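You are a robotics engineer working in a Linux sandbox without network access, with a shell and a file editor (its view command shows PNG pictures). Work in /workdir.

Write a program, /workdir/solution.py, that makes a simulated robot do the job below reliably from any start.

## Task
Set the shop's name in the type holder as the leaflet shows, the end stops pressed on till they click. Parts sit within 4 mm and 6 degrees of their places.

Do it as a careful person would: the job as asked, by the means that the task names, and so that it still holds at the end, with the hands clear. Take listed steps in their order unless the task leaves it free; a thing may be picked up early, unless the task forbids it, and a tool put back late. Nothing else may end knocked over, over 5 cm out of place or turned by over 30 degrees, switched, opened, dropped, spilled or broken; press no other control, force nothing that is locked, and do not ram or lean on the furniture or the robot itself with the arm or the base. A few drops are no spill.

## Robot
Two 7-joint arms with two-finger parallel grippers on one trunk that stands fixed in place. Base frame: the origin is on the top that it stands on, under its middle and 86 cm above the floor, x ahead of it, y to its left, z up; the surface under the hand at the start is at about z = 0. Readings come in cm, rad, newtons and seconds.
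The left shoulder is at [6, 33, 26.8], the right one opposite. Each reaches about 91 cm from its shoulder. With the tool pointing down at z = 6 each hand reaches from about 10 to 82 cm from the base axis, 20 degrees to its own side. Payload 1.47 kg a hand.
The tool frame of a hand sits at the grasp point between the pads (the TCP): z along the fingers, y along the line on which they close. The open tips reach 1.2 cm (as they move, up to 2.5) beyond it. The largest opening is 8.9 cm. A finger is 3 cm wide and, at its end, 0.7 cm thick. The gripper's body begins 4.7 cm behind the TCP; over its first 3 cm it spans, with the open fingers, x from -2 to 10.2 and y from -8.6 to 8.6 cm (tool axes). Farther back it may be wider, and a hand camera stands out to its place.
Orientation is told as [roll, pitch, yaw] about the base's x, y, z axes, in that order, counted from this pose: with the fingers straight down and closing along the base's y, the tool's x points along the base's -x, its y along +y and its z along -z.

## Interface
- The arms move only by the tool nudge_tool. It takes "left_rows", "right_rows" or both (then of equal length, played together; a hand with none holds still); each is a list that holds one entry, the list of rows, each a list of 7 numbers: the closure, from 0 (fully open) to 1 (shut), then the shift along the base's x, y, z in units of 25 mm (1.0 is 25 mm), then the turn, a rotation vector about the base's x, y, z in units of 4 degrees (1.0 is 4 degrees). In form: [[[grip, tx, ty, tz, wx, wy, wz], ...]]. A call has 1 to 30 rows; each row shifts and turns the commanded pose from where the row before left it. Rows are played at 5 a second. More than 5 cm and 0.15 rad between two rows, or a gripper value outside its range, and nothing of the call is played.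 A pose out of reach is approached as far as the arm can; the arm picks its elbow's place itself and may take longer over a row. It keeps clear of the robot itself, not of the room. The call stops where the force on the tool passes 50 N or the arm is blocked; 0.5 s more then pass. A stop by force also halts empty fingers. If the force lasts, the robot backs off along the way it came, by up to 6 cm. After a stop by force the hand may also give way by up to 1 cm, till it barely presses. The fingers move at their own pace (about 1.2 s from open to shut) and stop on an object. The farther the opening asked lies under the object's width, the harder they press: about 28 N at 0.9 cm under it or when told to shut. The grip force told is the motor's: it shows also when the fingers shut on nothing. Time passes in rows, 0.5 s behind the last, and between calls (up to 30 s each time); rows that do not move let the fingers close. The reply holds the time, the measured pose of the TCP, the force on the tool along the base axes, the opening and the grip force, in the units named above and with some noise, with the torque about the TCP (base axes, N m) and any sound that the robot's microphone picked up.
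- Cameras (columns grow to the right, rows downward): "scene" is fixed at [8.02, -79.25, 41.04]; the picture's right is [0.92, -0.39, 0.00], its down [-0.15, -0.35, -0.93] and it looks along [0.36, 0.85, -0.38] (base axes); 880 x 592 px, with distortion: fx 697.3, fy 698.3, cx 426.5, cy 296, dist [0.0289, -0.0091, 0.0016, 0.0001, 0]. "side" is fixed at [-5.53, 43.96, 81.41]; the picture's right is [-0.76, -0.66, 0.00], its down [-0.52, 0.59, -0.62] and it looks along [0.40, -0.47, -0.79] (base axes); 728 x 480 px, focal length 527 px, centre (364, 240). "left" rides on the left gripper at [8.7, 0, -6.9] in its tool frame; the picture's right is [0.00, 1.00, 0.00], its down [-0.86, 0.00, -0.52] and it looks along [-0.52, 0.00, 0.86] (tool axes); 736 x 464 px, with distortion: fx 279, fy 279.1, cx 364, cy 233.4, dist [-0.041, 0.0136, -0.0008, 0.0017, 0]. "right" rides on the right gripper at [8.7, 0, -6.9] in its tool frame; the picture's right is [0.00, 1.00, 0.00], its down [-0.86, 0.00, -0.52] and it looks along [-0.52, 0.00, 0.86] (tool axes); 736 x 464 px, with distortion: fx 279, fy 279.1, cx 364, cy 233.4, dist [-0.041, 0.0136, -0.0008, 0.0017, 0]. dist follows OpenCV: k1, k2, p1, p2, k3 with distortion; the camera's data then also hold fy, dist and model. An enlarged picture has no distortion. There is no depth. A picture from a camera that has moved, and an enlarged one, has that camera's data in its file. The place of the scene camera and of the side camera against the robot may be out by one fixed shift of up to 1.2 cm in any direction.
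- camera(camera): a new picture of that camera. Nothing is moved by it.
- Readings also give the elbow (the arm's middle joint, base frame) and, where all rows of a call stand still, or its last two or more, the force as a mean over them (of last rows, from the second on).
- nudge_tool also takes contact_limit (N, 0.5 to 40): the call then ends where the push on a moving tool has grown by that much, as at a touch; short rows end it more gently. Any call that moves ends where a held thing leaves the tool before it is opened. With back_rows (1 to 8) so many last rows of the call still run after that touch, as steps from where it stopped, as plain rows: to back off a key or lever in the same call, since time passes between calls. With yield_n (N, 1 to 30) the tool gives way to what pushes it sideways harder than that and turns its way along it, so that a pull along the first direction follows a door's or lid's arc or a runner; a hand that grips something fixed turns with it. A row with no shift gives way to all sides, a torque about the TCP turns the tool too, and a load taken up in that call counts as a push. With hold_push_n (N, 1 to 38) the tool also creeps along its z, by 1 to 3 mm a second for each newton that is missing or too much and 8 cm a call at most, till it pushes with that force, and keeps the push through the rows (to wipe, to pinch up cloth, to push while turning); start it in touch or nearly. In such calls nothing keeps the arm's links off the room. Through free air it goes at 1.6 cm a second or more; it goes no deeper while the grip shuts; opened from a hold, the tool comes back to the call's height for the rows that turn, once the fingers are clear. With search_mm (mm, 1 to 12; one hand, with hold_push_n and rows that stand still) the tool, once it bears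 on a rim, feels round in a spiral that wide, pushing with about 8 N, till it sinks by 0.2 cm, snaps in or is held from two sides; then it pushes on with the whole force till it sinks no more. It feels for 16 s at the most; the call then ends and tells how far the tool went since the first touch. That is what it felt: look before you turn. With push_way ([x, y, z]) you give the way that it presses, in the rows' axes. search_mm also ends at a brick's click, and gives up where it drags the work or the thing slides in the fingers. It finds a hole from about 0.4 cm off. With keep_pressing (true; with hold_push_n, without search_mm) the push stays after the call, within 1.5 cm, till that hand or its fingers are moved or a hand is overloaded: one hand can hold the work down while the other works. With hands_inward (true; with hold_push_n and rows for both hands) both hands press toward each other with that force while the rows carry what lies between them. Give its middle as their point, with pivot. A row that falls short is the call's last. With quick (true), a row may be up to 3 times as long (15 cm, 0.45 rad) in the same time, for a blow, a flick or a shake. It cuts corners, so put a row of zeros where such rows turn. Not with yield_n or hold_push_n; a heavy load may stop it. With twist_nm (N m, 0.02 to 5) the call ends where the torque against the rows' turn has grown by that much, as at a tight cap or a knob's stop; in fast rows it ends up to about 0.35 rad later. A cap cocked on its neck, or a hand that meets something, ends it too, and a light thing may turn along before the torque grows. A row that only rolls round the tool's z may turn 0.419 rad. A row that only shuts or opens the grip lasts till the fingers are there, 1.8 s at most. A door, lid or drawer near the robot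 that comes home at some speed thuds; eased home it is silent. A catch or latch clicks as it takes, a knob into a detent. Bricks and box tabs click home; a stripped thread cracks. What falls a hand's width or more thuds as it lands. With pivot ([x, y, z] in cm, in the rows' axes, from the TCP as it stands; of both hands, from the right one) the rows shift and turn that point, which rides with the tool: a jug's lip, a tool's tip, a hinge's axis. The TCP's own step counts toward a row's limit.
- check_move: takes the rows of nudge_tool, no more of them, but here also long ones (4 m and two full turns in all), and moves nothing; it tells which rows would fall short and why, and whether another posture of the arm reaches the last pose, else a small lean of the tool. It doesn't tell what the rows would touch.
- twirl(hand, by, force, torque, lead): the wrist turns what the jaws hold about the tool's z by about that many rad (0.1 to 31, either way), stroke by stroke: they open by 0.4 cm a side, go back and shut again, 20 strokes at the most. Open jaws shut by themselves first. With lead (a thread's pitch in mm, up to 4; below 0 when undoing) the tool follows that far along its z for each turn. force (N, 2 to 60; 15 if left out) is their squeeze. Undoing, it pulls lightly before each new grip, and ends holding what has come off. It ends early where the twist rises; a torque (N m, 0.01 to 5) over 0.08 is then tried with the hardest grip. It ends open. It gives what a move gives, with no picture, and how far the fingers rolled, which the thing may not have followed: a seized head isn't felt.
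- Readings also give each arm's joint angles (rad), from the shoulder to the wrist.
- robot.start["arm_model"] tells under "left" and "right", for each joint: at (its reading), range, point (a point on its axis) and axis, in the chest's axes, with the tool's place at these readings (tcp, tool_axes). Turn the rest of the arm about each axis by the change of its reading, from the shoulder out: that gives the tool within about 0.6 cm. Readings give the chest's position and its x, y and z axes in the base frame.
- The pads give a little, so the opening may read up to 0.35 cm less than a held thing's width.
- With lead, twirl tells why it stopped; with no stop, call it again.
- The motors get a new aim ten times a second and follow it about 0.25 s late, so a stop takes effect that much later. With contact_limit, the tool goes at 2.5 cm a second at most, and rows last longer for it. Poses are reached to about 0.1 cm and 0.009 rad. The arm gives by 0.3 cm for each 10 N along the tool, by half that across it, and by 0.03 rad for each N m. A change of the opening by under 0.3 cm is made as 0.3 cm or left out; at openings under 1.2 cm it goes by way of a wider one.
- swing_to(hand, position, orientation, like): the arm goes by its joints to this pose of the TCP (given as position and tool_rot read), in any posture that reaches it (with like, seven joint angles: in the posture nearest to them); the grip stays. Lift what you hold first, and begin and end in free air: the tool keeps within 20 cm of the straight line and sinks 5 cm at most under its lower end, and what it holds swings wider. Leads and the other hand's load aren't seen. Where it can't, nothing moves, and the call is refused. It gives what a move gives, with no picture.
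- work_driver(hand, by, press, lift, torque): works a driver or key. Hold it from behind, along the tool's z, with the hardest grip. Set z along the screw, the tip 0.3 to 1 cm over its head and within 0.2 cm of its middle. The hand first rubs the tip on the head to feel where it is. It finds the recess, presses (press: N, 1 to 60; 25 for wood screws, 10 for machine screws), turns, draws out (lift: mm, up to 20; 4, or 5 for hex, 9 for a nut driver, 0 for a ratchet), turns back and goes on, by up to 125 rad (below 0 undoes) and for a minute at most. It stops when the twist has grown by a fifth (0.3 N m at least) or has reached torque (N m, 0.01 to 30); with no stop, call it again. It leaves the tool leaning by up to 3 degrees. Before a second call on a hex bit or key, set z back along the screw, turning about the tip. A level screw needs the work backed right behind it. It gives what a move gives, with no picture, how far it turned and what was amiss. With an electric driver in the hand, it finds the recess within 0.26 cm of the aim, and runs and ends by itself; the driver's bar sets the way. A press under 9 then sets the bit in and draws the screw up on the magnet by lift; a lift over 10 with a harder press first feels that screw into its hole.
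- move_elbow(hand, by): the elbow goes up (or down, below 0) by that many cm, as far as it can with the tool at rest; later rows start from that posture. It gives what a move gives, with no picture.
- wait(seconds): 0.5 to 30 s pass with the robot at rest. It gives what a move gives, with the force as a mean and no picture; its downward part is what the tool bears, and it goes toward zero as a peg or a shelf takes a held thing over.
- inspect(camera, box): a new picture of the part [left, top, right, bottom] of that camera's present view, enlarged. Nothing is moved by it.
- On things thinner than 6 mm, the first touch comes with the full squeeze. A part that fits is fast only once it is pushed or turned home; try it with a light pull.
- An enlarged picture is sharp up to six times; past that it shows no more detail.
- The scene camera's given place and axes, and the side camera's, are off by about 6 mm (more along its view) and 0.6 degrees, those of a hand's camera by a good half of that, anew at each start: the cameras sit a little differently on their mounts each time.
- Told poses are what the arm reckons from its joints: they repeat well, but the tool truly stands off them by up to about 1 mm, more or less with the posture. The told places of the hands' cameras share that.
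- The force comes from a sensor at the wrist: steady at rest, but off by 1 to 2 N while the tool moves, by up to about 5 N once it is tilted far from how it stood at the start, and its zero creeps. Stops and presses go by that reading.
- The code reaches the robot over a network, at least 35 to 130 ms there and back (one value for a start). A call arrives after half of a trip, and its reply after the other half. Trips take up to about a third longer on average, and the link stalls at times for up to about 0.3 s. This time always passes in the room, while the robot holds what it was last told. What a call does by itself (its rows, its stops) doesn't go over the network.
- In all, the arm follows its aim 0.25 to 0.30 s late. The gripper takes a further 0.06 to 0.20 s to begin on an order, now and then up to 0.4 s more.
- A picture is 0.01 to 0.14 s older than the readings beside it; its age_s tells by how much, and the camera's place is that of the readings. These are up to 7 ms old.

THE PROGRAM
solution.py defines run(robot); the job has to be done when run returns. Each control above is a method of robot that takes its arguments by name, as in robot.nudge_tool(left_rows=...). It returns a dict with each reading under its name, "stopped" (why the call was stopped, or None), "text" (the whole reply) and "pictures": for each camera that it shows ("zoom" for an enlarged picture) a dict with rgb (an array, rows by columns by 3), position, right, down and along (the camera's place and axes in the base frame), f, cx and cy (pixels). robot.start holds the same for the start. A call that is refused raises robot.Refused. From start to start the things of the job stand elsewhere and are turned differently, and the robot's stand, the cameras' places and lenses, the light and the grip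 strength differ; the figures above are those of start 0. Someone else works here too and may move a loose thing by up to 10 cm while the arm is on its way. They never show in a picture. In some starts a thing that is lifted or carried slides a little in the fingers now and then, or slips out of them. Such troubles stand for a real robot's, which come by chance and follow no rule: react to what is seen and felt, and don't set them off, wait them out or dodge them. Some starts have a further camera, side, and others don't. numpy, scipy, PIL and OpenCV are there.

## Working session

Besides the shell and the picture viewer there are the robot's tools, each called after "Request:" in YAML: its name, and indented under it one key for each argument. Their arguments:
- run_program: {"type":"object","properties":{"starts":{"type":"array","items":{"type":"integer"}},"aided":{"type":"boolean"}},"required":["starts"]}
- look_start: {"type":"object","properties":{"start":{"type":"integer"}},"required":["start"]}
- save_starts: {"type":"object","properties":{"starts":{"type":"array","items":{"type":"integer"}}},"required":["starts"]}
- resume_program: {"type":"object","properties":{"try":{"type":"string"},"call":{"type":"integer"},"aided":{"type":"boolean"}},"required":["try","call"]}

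Start 0 reads:
t: 0.0
left_position: [46.17, 26.78, 25.61]
left_tool_rot: [-0.003, -0.002, 0.0]
left_wrist_force: [0.0, 0.0, 0.0]
left_wrist_torque: [0.0, 0.0, 0.0]
left_opening: 8.88
left_gripper_force: 0.1
left_joint angles: [1.569, -0.719, -1.124, 2.159, -0.648, 1.386, -2.44]
left_elbow: [10.7, 50.59, 50.4]
right_position: [42.77, -17.69, 25.14]
right_tool_rot: [0.004, -0.002, -0.002]
right_wrist_force: [0.0, 0.0, 0.0]
right_wrist_torque: [0.0, 0.0, 0.0]
right_opening: 8.88
right_gripper_force: 0.1
right_joint angles: [1.157, -0.337, -0.686, 2.234, -0.225, 1.18, -2.552]
right_elbow: [6.71, -39.69, 55.79]
chest position: [-0.0, 0.01, 26.8]
chest axes: [[1.0, 0.0004, 0.0], [-0.0004, 1.0, 0.0], [0.0, 0.0, 1.0]]
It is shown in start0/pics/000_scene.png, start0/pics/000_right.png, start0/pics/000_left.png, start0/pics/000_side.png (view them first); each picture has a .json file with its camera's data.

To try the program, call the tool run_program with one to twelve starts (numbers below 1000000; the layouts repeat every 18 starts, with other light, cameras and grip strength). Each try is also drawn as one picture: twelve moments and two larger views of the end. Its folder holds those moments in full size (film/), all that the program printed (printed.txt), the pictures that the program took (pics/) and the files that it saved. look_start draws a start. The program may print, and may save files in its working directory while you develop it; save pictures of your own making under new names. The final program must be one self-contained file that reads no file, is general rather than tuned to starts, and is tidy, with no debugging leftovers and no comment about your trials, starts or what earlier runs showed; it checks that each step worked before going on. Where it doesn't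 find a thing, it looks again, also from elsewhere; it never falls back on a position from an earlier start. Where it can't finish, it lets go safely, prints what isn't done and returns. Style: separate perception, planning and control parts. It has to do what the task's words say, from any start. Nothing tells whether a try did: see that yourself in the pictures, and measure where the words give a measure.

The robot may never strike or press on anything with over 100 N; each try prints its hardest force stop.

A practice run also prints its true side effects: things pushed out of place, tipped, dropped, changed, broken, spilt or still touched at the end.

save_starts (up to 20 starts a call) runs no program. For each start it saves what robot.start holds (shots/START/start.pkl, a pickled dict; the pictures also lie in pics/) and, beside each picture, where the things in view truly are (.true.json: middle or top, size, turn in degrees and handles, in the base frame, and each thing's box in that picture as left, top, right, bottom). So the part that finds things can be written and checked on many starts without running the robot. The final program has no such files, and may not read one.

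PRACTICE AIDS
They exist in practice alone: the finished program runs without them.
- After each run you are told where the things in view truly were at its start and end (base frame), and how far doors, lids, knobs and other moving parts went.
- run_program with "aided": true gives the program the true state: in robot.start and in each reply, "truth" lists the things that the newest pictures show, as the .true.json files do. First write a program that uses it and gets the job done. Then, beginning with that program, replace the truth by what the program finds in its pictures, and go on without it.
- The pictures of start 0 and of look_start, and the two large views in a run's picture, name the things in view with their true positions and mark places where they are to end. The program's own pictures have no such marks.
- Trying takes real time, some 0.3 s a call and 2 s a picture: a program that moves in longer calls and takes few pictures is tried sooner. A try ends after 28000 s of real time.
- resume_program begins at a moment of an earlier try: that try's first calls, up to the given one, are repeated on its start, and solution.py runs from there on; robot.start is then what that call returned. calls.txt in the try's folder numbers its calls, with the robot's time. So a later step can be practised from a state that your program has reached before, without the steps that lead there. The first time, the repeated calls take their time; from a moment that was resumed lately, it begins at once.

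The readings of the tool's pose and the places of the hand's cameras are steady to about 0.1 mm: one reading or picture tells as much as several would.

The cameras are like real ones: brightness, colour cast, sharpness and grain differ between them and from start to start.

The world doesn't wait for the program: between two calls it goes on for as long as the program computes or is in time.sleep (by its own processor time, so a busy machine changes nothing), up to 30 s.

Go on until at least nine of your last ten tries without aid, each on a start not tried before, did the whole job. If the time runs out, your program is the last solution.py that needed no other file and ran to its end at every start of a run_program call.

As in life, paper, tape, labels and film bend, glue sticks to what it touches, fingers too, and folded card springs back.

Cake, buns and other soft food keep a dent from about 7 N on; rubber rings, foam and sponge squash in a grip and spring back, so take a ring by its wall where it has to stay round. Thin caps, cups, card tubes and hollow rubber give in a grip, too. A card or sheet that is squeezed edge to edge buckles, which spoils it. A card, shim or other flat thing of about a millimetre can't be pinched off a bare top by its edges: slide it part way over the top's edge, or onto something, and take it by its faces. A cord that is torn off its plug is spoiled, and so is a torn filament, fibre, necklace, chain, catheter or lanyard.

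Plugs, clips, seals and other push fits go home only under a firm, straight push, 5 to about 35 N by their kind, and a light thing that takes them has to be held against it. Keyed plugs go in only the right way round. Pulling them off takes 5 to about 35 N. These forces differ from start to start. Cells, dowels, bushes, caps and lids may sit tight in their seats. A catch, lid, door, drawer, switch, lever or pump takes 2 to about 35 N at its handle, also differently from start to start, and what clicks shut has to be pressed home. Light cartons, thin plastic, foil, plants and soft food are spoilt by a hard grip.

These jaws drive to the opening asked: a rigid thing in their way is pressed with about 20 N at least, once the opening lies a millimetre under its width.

```bash
cd /workdir; ls -laR . | head -60; cat start0/pics/*.json; nproc; free -g; python3 -c "import cv2, numpy, scipy; print(cv2.__version__, numpy.__version__, scipy.__version__)"
```

```text
.:
total 16
drwxr-xr-x  4 agent agent 4096 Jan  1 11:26 .
drwxr-xr-x 22 root  root  4096 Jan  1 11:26 ..
drwxr-xr-x  2 agent agent 4096 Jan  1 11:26 pics
drwxr-xr-x  3 agent agent 4096 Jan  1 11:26 start0

./pics:
total 8
drwxr-xr-x 2 agent agent 4096 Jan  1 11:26 .
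drwxr-xr-x 4 agent agent 4096 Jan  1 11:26 ..

./start0:
total 12
drwxr-xr-x 3 agent agent 4096 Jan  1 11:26 .
drwxr-xr-x 4 agent agent 4096 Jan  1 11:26 ..
drwxr-xr-x 2 agent agent 4096 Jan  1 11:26 pics

./start0/pics:
total 2312
drwxr-xr-x 2 agent agent   4096 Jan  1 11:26 .
drwxr-xr-x 3 agent agent   4096 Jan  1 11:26 ..
-rw-r--r-- 1 agent agent    272 Jan  1  1970 000_left.json
-rw-r--r-- 1 agent agent 431016 Jan  1  1970 000_left.png
-rw-r--r-- 1 agent agent    270 Jan  1  1970 000_right.json
-rw-r--r-- 1 agent agent 450794 Jan  1  1970 000_right.png
-rw-r--r-- 1 agent agent    273 Jan  1  1970 000_scene.json
-rw-r--r-- 1 agent agent 856428 Jan  1  1970 000_scene.png
-rw-r--r-- 1 agent agent    196 Jan  1  1970 000_side.json
-rw-r--r-- 1 agent agent 591045 Jan  1  1970 000_side.png
{"position": [37.42, 26.75, 32.47], "right": [-0.0001, 1.0, -0.0006], "down": [0.8543, 0.0004, 0.5198], "along": [0.5197, -0.0005, -0.8543], "f": 279.0, "cx": 364.0, "cy": 233.4, "fy": 279.1, "dist": [-0.041, 0.0136, -0.0008, 0.0017, 0], "model": "radial", "age_s": 0.036}{"position": [34.12, -17.74, 32.05], "right": [0.0029, 1.0, 0.006], "down": [0.8552, -0.0056, 0.5183], "along": [0.5183, 0.0036, -0.8552], "f": 279.0, "cx": 364.0, "cy": 233.4, "fy": 279.1, "dist": [-0.041, 0.0136, -0.0008, 0.0017, 0], "model": "radial", "age_s": 0.033}{"position": [8.02, -79.25, 41.04], "right": [0.9219, -0.3875, 0.0], "down": [-0.1455, -0.3461, -0.9269], "along": [0.3592, 0.8544, -0.3754], "f": 697.3, "cx": 426.5, "cy": 296.0, "fy": 698.3, "dist": [0.0289, -0.0091, 0.0016, 0.0001, 0], "model": "radial", "age_s": 0.065}{"position": [-5.53, 43.96, 81.41], "right": [-0.7551, -0.6556, 0.0], "down": [-0.5163, 0.5946, -0.6164], "along": [0.4041, -0.4654, -0.7874], "f": 526.8, "cx": 364.0, "cy": 240.0, "age_s":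 0.087}2
               total        used        free      shared  buff/cache   available
Mem:               3           0           3           0           0           3
Swap:              0           0           0
4.12.0 2.3.5 1.16.1
```

View /workdir/start0/pics/000_scene.png

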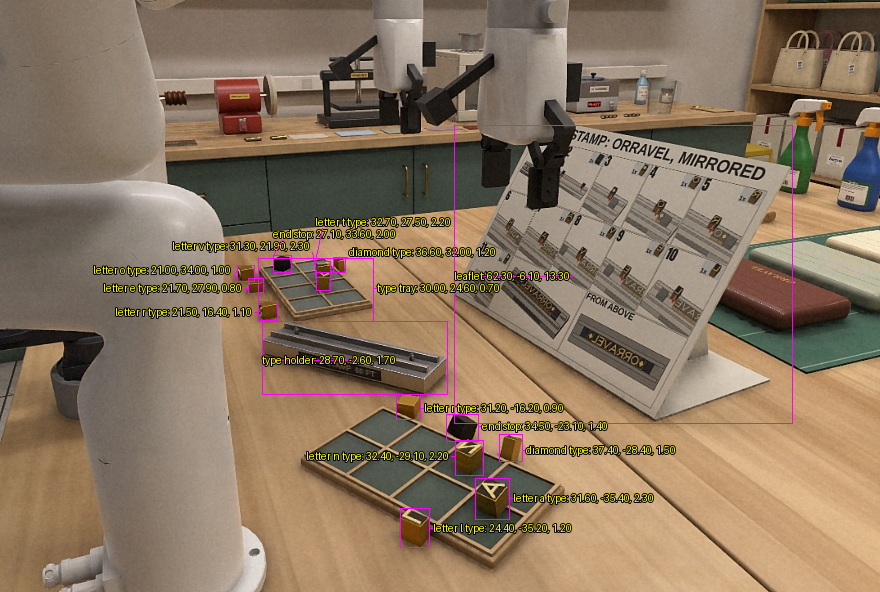

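View /workdir/start0/pics/000_right.png

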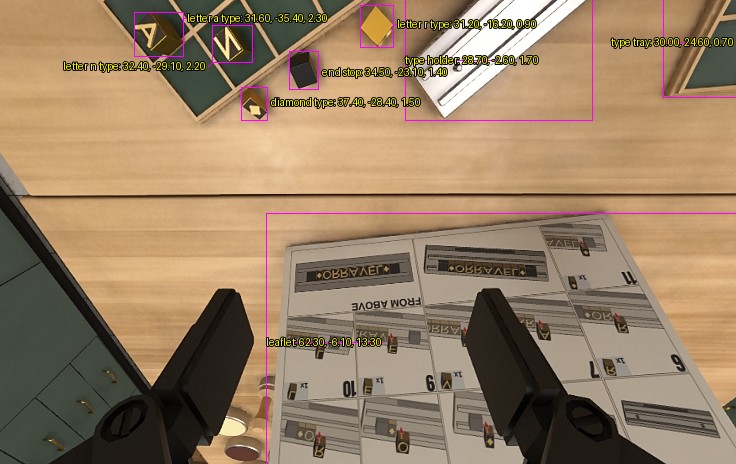

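View /workdir/start0/pics/000_left.png

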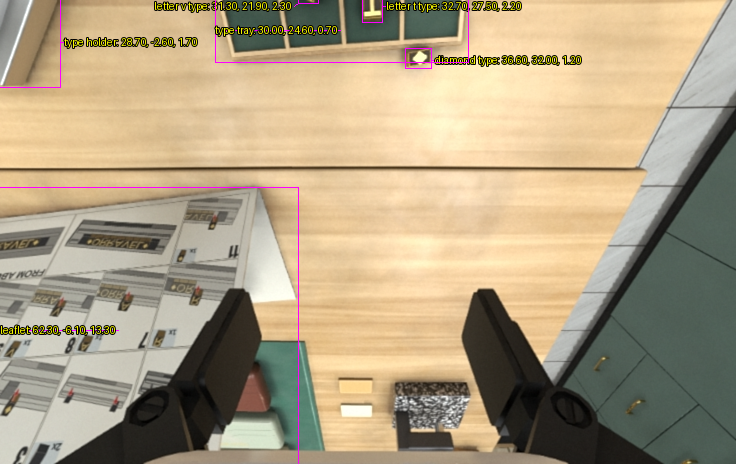

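View /workdir/start0/pics/000_side.png

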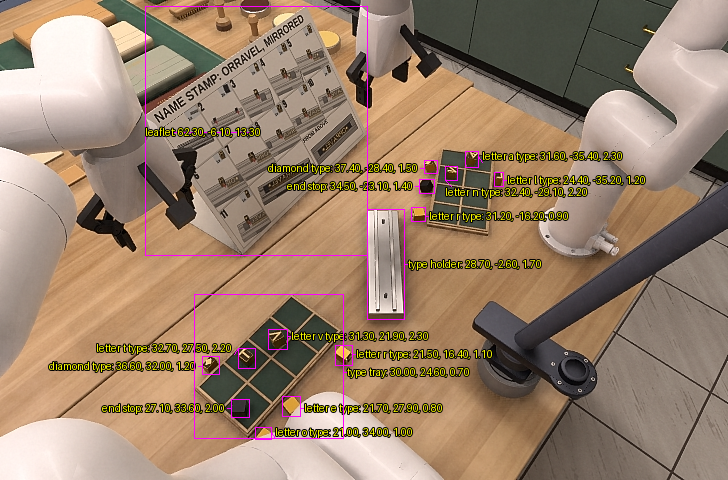

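Request:
save_starts:
  starts: [0,1,2,3,4,5,6,7,8,9,10,11,12,13,14,15,16,17]

```text
shots/0: start.pkl, pics/000_scene.true.json, pics/000_right.true.json, pics/000_left.true.json, pics/000_side.true.json
shots/1: start.pkl, pics/000_scene.true.json, pics/000_right.true.json, pics/000_left.true.json, pics/000_side.true.json
shots/2: start.pkl, pics/000_scene.true.json, pics/000_right.true.json, pics/000_left.true.json, pics/000_side.true.json
shots/3: start.pkl, pics/000_scene.true.json, pics/000_right.true.json, pics/000_left.true.json, pics/000_side.true.json
shots/4: start.pkl, pics/000_scene.true.json, pics/000_right.true.json, pics/000_left.true.json, pics/000_side.true.json
shots/5: start.pkl, pics/000_scene.true.json, pics/000_right.true.json, pics/000_left.true.json, pics/000_side.true.json
shots/6: start.pkl, pics/000_scene.true.json, pics/000_right.true.json, pics/000_left.true.json, pics/000_side.true.json
shots/7: start.pkl, pics/000_scene.true.json, pics/000_right.true.json, pics/000_left.true.json, pics/000_side.true.json
shots/8: start.pkl, pics/000_scene.true.json, pics/000_right.true.json, pics/000_left.true.json, pics/000_side.true.json
shots/9: start.pkl, pics/000_scene.true.json, pics/000_right.true.json, pics/000_left.true.json, pics/000_side.true.json
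shots/10: start.pkl, pics/000_scene.true.json, pics/000_right.true.json, pics/000_left.true.json, pics/000_side.true.json
shots/11: start.pkl, pics/000_scene.true.json, pics/000_right.true.json, pics/000_left.true.json, pics/000_side.true.json
shots/12: start.pkl, pics/000_scene.true.json, pics/000_right.true.json, pics/000_left.true.json, pics/000_side.true.json
shots/13: start.pkl, pics/000_scene.true.json, pics/000_right.true.json, pics/000_left.true.json, pics/000_side.true.json
shots/14: start.pkl, pics/000_scene.true.json, pics/000_right.true.json, pics/000_left.true.json, pics/000_side.true.json
shots/15: start.pkl, pics/000_scene.true.json, pics/000_right.true.json, pics/000_left.true.json, pics/000_side.true.json
shots/16: start.pkl, pics/000_scene.true.json, pics/000_right.true.json, pics/000_left.true.json, pics/000_side.true.json
shots/17: start.pkl, pics/000_scene.true.json, pics/000_right.true.json, pics/000_left.true.json, pics/000_side.true.json
```

Request:
look_start:
  start: 1

```text
t: 0.0
left_position: [40.14, 23.08, 29.62]
left_tool_rot: [0.0, 0.0, 0.002]
left_wrist_force: [0.0, 0.0, 0.0]
left_wrist_torque: [0.0, 0.0, 0.0]
left_opening: 8.88
left_gripper_force: 0.1
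left_joint angles: [1.213, -0.599, -0.723, 2.234, -0.389, 1.396, -2.485]
left_elbow: [4.62, 46.71, 53.21]
right_position: [47.69, -12.98, 26.86]
right_tool_rot: [0.0, -0.004, 0.0]
right_wrist_force: [0.0, 0.0, 0.0]
right_wrist_torque: [0.0, 0.0, 0.0]
right_opening: 8.88
right_gripper_force: 0.1
right_joint angles: [0.335, -0.049, 0.11, 1.979, 0.003, 1.208, -2.697]
right_elbow: [9.4, -31.21, 56.31]
chest position: [0.01, 0.0, 26.79]
chest axes: [[1.0, 0.0004, 0.0], [-0.0004, 1.0, 0.0], [0.0, 0.0, 1.0]]
pictures: runs/002_start1/pics/000_scene.png, runs/002_start1/pics/000_right.png, runs/002_start1/pics/000_left.png, runs/002_start1/pics/000_side.png
```

```bash
cd /workdir; cat shots/0/pics/000_side.true.json; echo; cat shots/0/pics/000_scene.true.json; echo; python3 -c "
import pickle
d=pickle.load(open('shots/0/start.pkl','rb'))
for k,v in d.items():
    if k=='pictures':
        for c,p in v.items(): print(c,{a:(b if a!='rgb' else b.shape) for a,b in p.items()})
    else: print(k,repr(v))
"; pip list 2>/dev/null; fc-list | head -30
```

```text
{"time_s": 0.0, "things": [{"name": "type holder", "centre": [28.7, -2.6, 1.7], "size": [23.6, 6.2, 3.3], "yaw": -48.0, "tilt": 0, "foot_top_z": [0.0, 3.3], "box": [367, 209, 404, 319]}, {"name": "diamond type", "centre": [36.6, 32.0, 1.2], "size": [1.2, 2.1, 2.3], "yaw": -170.0, "tilt": 0, "foot_top_z": [0.0, 2.3], "box": [202, 356, 219, 374]}, {"name": "letter l type", "centre": [24.4, -35.2, 1.2], "size": [1.4, 2.1, 2.3], "yaw": -145.0, "tilt": 0, "foot_top_z": [0.0, 2.3], "box": [494, 172, 503, 186]}, {"name": "letter e type", "centre": [21.7, 27.9, 0.8], "size": [1.6, 2.1, 2.3], "yaw": -129.0, "tilt": 90, "foot_top_z": [0.0, 1.6], "box": [282, 396, 300, 416]}, {"name": "letter v type", "centre": [31.3, 21.9, 2.3], "size":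 [1.8, 2.1, 2.3], "yaw": -18.0, "tilt": 9, "foot_top_z": [1.0, 3.7], "box": [268, 329, 287, 349]}, {"name": "letter a type", "centre": [31.6, -35.4, 2.3], "size": [2.0, 2.1, 2.3], "yaw": 30.0, "tilt": 11, "foot_top_z": [1.0, 3.7], "box": [465, 151, 478, 167]}, {"name": "letter r type", "centre": [21.5, 16.4, 1.1], "size": [1.7, 2.1, 2.3], "yaw": 95.0, "tilt": 90, "foot_top_z": [0.0, 2.1], "box": [335, 345, 352, 365]}, {"name": "letter r type", "centre": [31.2, -16.2, 0.9], "size": [1.7, 2.1, 2.3], "yaw": -139.0, "tilt": 90, "foot_top_z": [0.0, 1.7], "box": [411, 207, 425, 221]}, {"name": "letter o type", "centre": [21.0, 34.0, 1.0], "size": [2.0, 2.1, 2.3], "yaw": -49.0, "tilt": 90, "foot_top_z": [0.0, 2.0], "box": [255, 427, 271, 439]}, {"name": "diamond type", "centre": [37.4, -28.4, 1.5], "size": [1.2, 2.1, 2.3], "yaw": 128.0, "tilt": 28, "foot_top_z": [0.0, 3.0], "box": [424, 160, 437, 173]}, {"name": "end stop", "centre": [27.1, 33.6, 2.0], "size": [2.0, 2.1, 2.0], "yaw": -50.0, "tilt": 0, "foot_top_z": [1.0, 3.0], "box": [231, 399, 249, 417]}, {"name": "end stop", "centre": [34.5, -23.1, 1.4], "size": [2.0, 2.1, 2.0], "yaw": -74.0, "tilt": 27, "foot_top_z": [0.0, 2.7], "box": [419, 179, 434, 193]}, {"name": "letter t type", "centre": [32.7, 27.5, 2.2], "size": [1.6, 2.1, 2.3], "yaw": -86.0, "tilt": 0, "foot_top_z": [1.0, 3.3], "box": [238, 348, 255, 368]}, {"name": "leaflet", "centre": [62.3, -6.1, 13.3], "size": [42.0, 19.3, 26.5], "yaw": -83.0, "tilt": 0, "foot_top_z": [0.0, 26.5], "box": [145, 6, 367, 255]}, {"name": "letter n type", "centre": [32.4, -29.1, 2.2], "size": [1.8, 2.1, 2.3], "yaw": -61.0, "tilt": 0, "foot_top_z": [1.0, 3.3], "box": [445, 166, 457, 180]}, {"name": "type tray", "centre": [30.0, 24.6, 0.7], "size": [22.6, 12.2, 1.3], "yaw": -87.0, "tilt":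 0, "foot_top_z": [0.0, 1.3], "box": [194, 294, 343, 438]}]}
{"time_s": 0.0, "things": [{"name": "type holder", "centre": [28.7, -2.6, 1.7], "size": [23.6, 6.2, 3.3], "yaw": -48.0, "tilt": 0, "foot_top_z": [0.0, 3.3], "box": [262, 321, 447, 394]}, {"name": "diamond type", "centre": [36.6, 32.0, 1.2], "size": [1.2, 2.1, 2.3], "yaw": -170.0, "tilt": 0, "foot_top_z": [0.0, 2.3], "box": [333, 257, 345, 272]}, {"name": "letter l type", "centre": [24.4, -35.2, 1.2], "size": [1.4, 2.1, 2.3], "yaw": -145.0, "tilt": 0, "foot_top_z": [0.0, 2.3], "box": [400, 508, 429, 547]}, {"name": "letter e type", "centre": [21.7, 27.9, 0.8], "size": [1.6, 2.1, 2.3], "yaw": -129.0, "tilt": 90, "foot_top_z": [0.0, 1.6], "box": [248, 278, 263, 293]}, {"name": "letter v type", "centre": [31.3, 21.9, 2.3], "size": [1.8, 2.1, 2.3], "yaw": -18.0, "tilt": 9, "foot_top_z": [1.0, 3.7], "box": [316, 272, 330, 290]}, {"name": "letter a type", "centre": [31.6, -35.4, 2.3], "size": [2.0, 2.1, 2.3], "yaw": 30.0, "tilt": 11, "foot_top_z": [1.0, 3.7], "box": [475, 478, 509, 519]}, {"name": "letter r type", "centre": [21.5, 16.4, 1.1], "size": [1.7, 2.1, 2.3], "yaw": 95.0, "tilt": 90, "foot_top_z": [0.0, 2.1], "box": [258, 301, 277, 320]}, {"name": "letter r type", "centre": [31.2, -16.2, 0.9], "size": [1.7, 2.1, 2.3], "yaw": -139.0, "tilt": 90, "foot_top_z": [0.0, 1.7], "box": [396, 394, 420, 419]}, {"name": "letter o type", "centre": [21.0, 34.0, 1.0], "size": [2.0, 2.1, 2.3], "yaw": -49.0, "tilt": 90, "foot_top_z": [0.0, 2.0], "box": [237, 265, 254, 281]}, {"name": "diamond type", "centre": [37.4, -28.4, 1.5], "size": [1.2, 2.1, 2.3], "yaw": 128.0, "tilt": 28, "foot_top_z": [0.0, 3.0], "box": [499, 434, 522, 461]}, {"name": "end stop", "centre": [27.1, 33.6, 2.0], "size": [2.0, 2.1, 2.0], "yaw": -50.0, "tilt":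 0, "foot_top_z": [1.0, 3.0], "box": [273, 255, 291, 272]}, {"name": "end stop", "centre": [34.5, -23.1, 1.4], "size": [2.0, 2.1, 2.0], "yaw": -74.0, "tilt": 27, "foot_top_z": [0.0, 2.7], "box": [446, 414, 478, 441]}, {"name": "letter t type", "centre": [32.7, 27.5, 2.2], "size": [1.6, 2.1, 2.3], "yaw": -86.0, "tilt": 0, "foot_top_z": [1.0, 3.3], "box": [315, 261, 330, 277]}, {"name": "leaflet", "centre": [62.3, -6.1, 13.3], "size": [42.0, 19.3, 26.5], "yaw": -83.0, "tilt": 0, "foot_top_z": [0.0, 26.5], "box": [454, 125, 792, 423]}, {"name": "letter n type", "centre": [32.4, -29.1, 2.2], "size": [1.8, 2.1, 2.3], "yaw": -61.0, "tilt": 0, "foot_top_z": [1.0, 3.3], "box": [455, 440, 483, 475]}, {"name": "type tray", "centre": [30.0, 24.6, 0.7], "size": [22.6, 12.2, 1.3], "yaw": -87.0, "tilt": 0, "foot_top_z": [0.0, 1.3], "box": [258, 258, 373, 321]}]}
stopped None
text 't: 0.0\nleft_position: [46.17, 26.78, 25.61]\nleft_tool_rot: [-0.003, -0.002, 0.0]\nleft_wrist_force: [0.0, 0.0, 0.0]\nleft_wrist_torque: [0.0, 0.0, 0.0]\nleft_opening: 8.88\nleft_gripper_force: 0.1\nleft_joint angles: [1.569, -0.719, -1.124, 2.159, -0.648, 1.386, -2.44]\nleft_elbow: [10.7, 50.59, 50.4]\nright_position: [42.77, -17.69, 25.14]\nright_tool_rot: [0.004, -0.002, -0.002]\nright_wrist_force: [0.0, 0.0, 0.0]\nright_wrist_torque: [0.0, 0.0, 0.0]\nright_opening: 8.88\nright_gripper_force: 0.1\nright_joint angles: [1.157, -0.337, -0.686, 2.234, -0.225, 1.18, -2.552]\nright_elbow: [6.71, -39.69, 55.79]\nchest position: [-0.0, 0.01, 26.8]\nchest axes: [[1.0, 0.0004, 0.0], [-0.0004, 1.0, 0.0], [0.0, 0.0, 1.0]]'
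t 0.0
left_position [46.17, 26.78, 25.61]
left_tool_rot [-0.003, -0.002, 0.0]
left_wrist_force [0.0, 0.0, 0.0]
left_wrist_torque [0.0, 0.0, 0.0]
left_opening 8.88
left_gripper_force 0.1
left_joint angles [1.569, -0.719, -1.124, 2.159, -0.648, 1.386, -2.44]
left_elbow [10.7, 50.59, 50.4]
right_position [42.77, -17.69, 25.14]
right_tool_rot [0.004, -0.002, -0.002]
right_wrist_force [0.0, 0.0, 0.0]
right_wrist_torque [0.0, 0.0, 0.0]
right_opening 8.88
right_gripper_force 0.1
right_joint angles [1.157, -0.337, -0.686, 2.234, -0.225, 1.18, -2.552]
right_elbow [6.71, -39.69, 55.79]
chest position [-0.0, 0.01, 26.8]
chest axes [[1.0, 0.0004, 0.0], [-0.0004, 1.0, 0.0], [0.0, 0.0, 1.0]]
scene {'position': array([  8.02, -79.25,  41.04]), 'right': array([ 0.9219, -0.3875,  0.    ]), 'down': array([-0.1455, -0.3461, -0.9269]), 'along': array([ 0.3592,  0.8544, -0.3754]), 'f': 697.3, 'cx': 426.5, 'cy': 296.0, 'fy': 698.3, 'dist': array([ 0.0289, -0.0091,  0.0016,  0.0001,  0.    ]), 'model': 'radial', 'age_s': 0.065, 'rgb': (592, 880, 3)}
right {'position': array([ 34.12, -17.74,  32.05]), 'right': array([0.0029, 1.    , 0.006 ]), 'down': array([ 0.8552, -0.0056,  0.5183]), 'along': array([ 0.5183,  0.0036, -0.8552]), 'f': 279.0, 'cx': 364.0, 'cy': 233.4, 'fy': 279.1, 'dist': array([-0.041 ,  0.0136, -0.0008,  0.0017,  0.    ]), 'model': 'radial', 'age_s': 0.033, 'rgb': (464, 736, 3)}
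left {'position': array([37.42, 26.75, 32.47]), 'right': array([-1.e-04,  1.e+00, -6.e-04]), 'down': array([8.543e-01, 4.000e-04, 5.198e-01]), 'along': array([ 5.197e-01, -5.000e-04, -8.543e-01]), 'f': 279.0, 'cx': 364.0, 'cy': 233.4, 'fy': 279.1, 'dist': array([-0.041 ,  0.0136, -0.0008,  0.0017,  0.    ]), 'model': 'radial', 'age_s': 0.036, 'rgb': (464, 736, 3)}
side {'position': array([-5.53, 43.96, 81.41]), 'right': array([-0.7551, -0.6556,  0.    ]), 'down': array([-0.5163,  0.5946, -0.6164]), 'along': array([ 0.4041, -0.4654, -0.7874]), 'f': 526.8, 'cx': 364.0, 'cy': 240.0, 'age_s': 0.087, 'rgb': (480, 728, 3)}
arm_model {'left': {'at': [1.5687, -0.7182, -1.12364, 2.15827, -0.64682, 1.38544, -2.44067], 'range': [[-3.05433, 3.05433], [-2.02458, 2.05949], [-3.05433, 3.05433], [-0.05236, 3.15905], [-3.05433, 3.05433], [-1.65806, 3.10669], [-3.05433, 3.05433]], 'point': [[6.0, 33.0, 0.0], [6.0, 33.0, 0.0], [5.96, 52.28, 22.07], [10.7, 50.58, 23.56], [40.31, 31.71, 23.46], [40.31, 31.71, 23.46], [46.15, 26.79, 13.79]], 'axis': [[0.0, 0.0, -1.0], [1.0, 0.002, 0.0], [0.0013, -0.6581, -0.753], [0.431, 0.6798, -0.5934], [-0.7518, 0.6342, 0.1805], [0.6447, 0.7644, -0.0007], [-0.0025, 0.003, 1.0]], 'slides': [False, False, False, False, False, False, False], 'tcp': [46.19, 26.74, -1.19], 'tool_axes': [[-1.0, -0.0003, -0.0025], [-0.0003, 1.0, -0.003], [0.0025, -0.003, -1.0]]}, 'right': {'at': [1.15803, -0.33685, -0.68644, 2.2335, -0.22567, 1.17914, -2.55219], 'range': [[-3.05433, 3.05433], [-2.02458, 2.05949], [-3.05433, 3.05433], [-0.05236, 3.15905], [-3.05433, 3.05433], [-1.65806, 3.10669], [-3.05433, 3.05433]], 'point': [[6.0, -33.0, 0.0], [6.0, -33.0, 0.0], [2.12, -41.87, 27.66], [6.7, -39.69, 29.0], [36.43, -22.0, 23.0], [36.43, -22.0, 23.0], [42.77, -17.76, 13.32]], 'axis':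 [[0.0, 0.0, 1.0], [-0.916, 0.4012, 0.0], [-0.1326, -0.3027, 0.9438], [-0.4685, 0.8583, 0.2095], [0.7702, 0.513, -0.3791], [-0.5535, 0.8328, 0.0024], [0.001, 0.0036, -1.0]], 'slides': [False, False, False, False, False, False, False], 'tcp': [42.79, -17.7, -1.66], 'tool_axes': [[-1.0, 0.0029, -0.001], [0.0029, 1.0, 0.0036], [0.001, 0.0036, -1.0]]}}bash: fc-list: command not found
```

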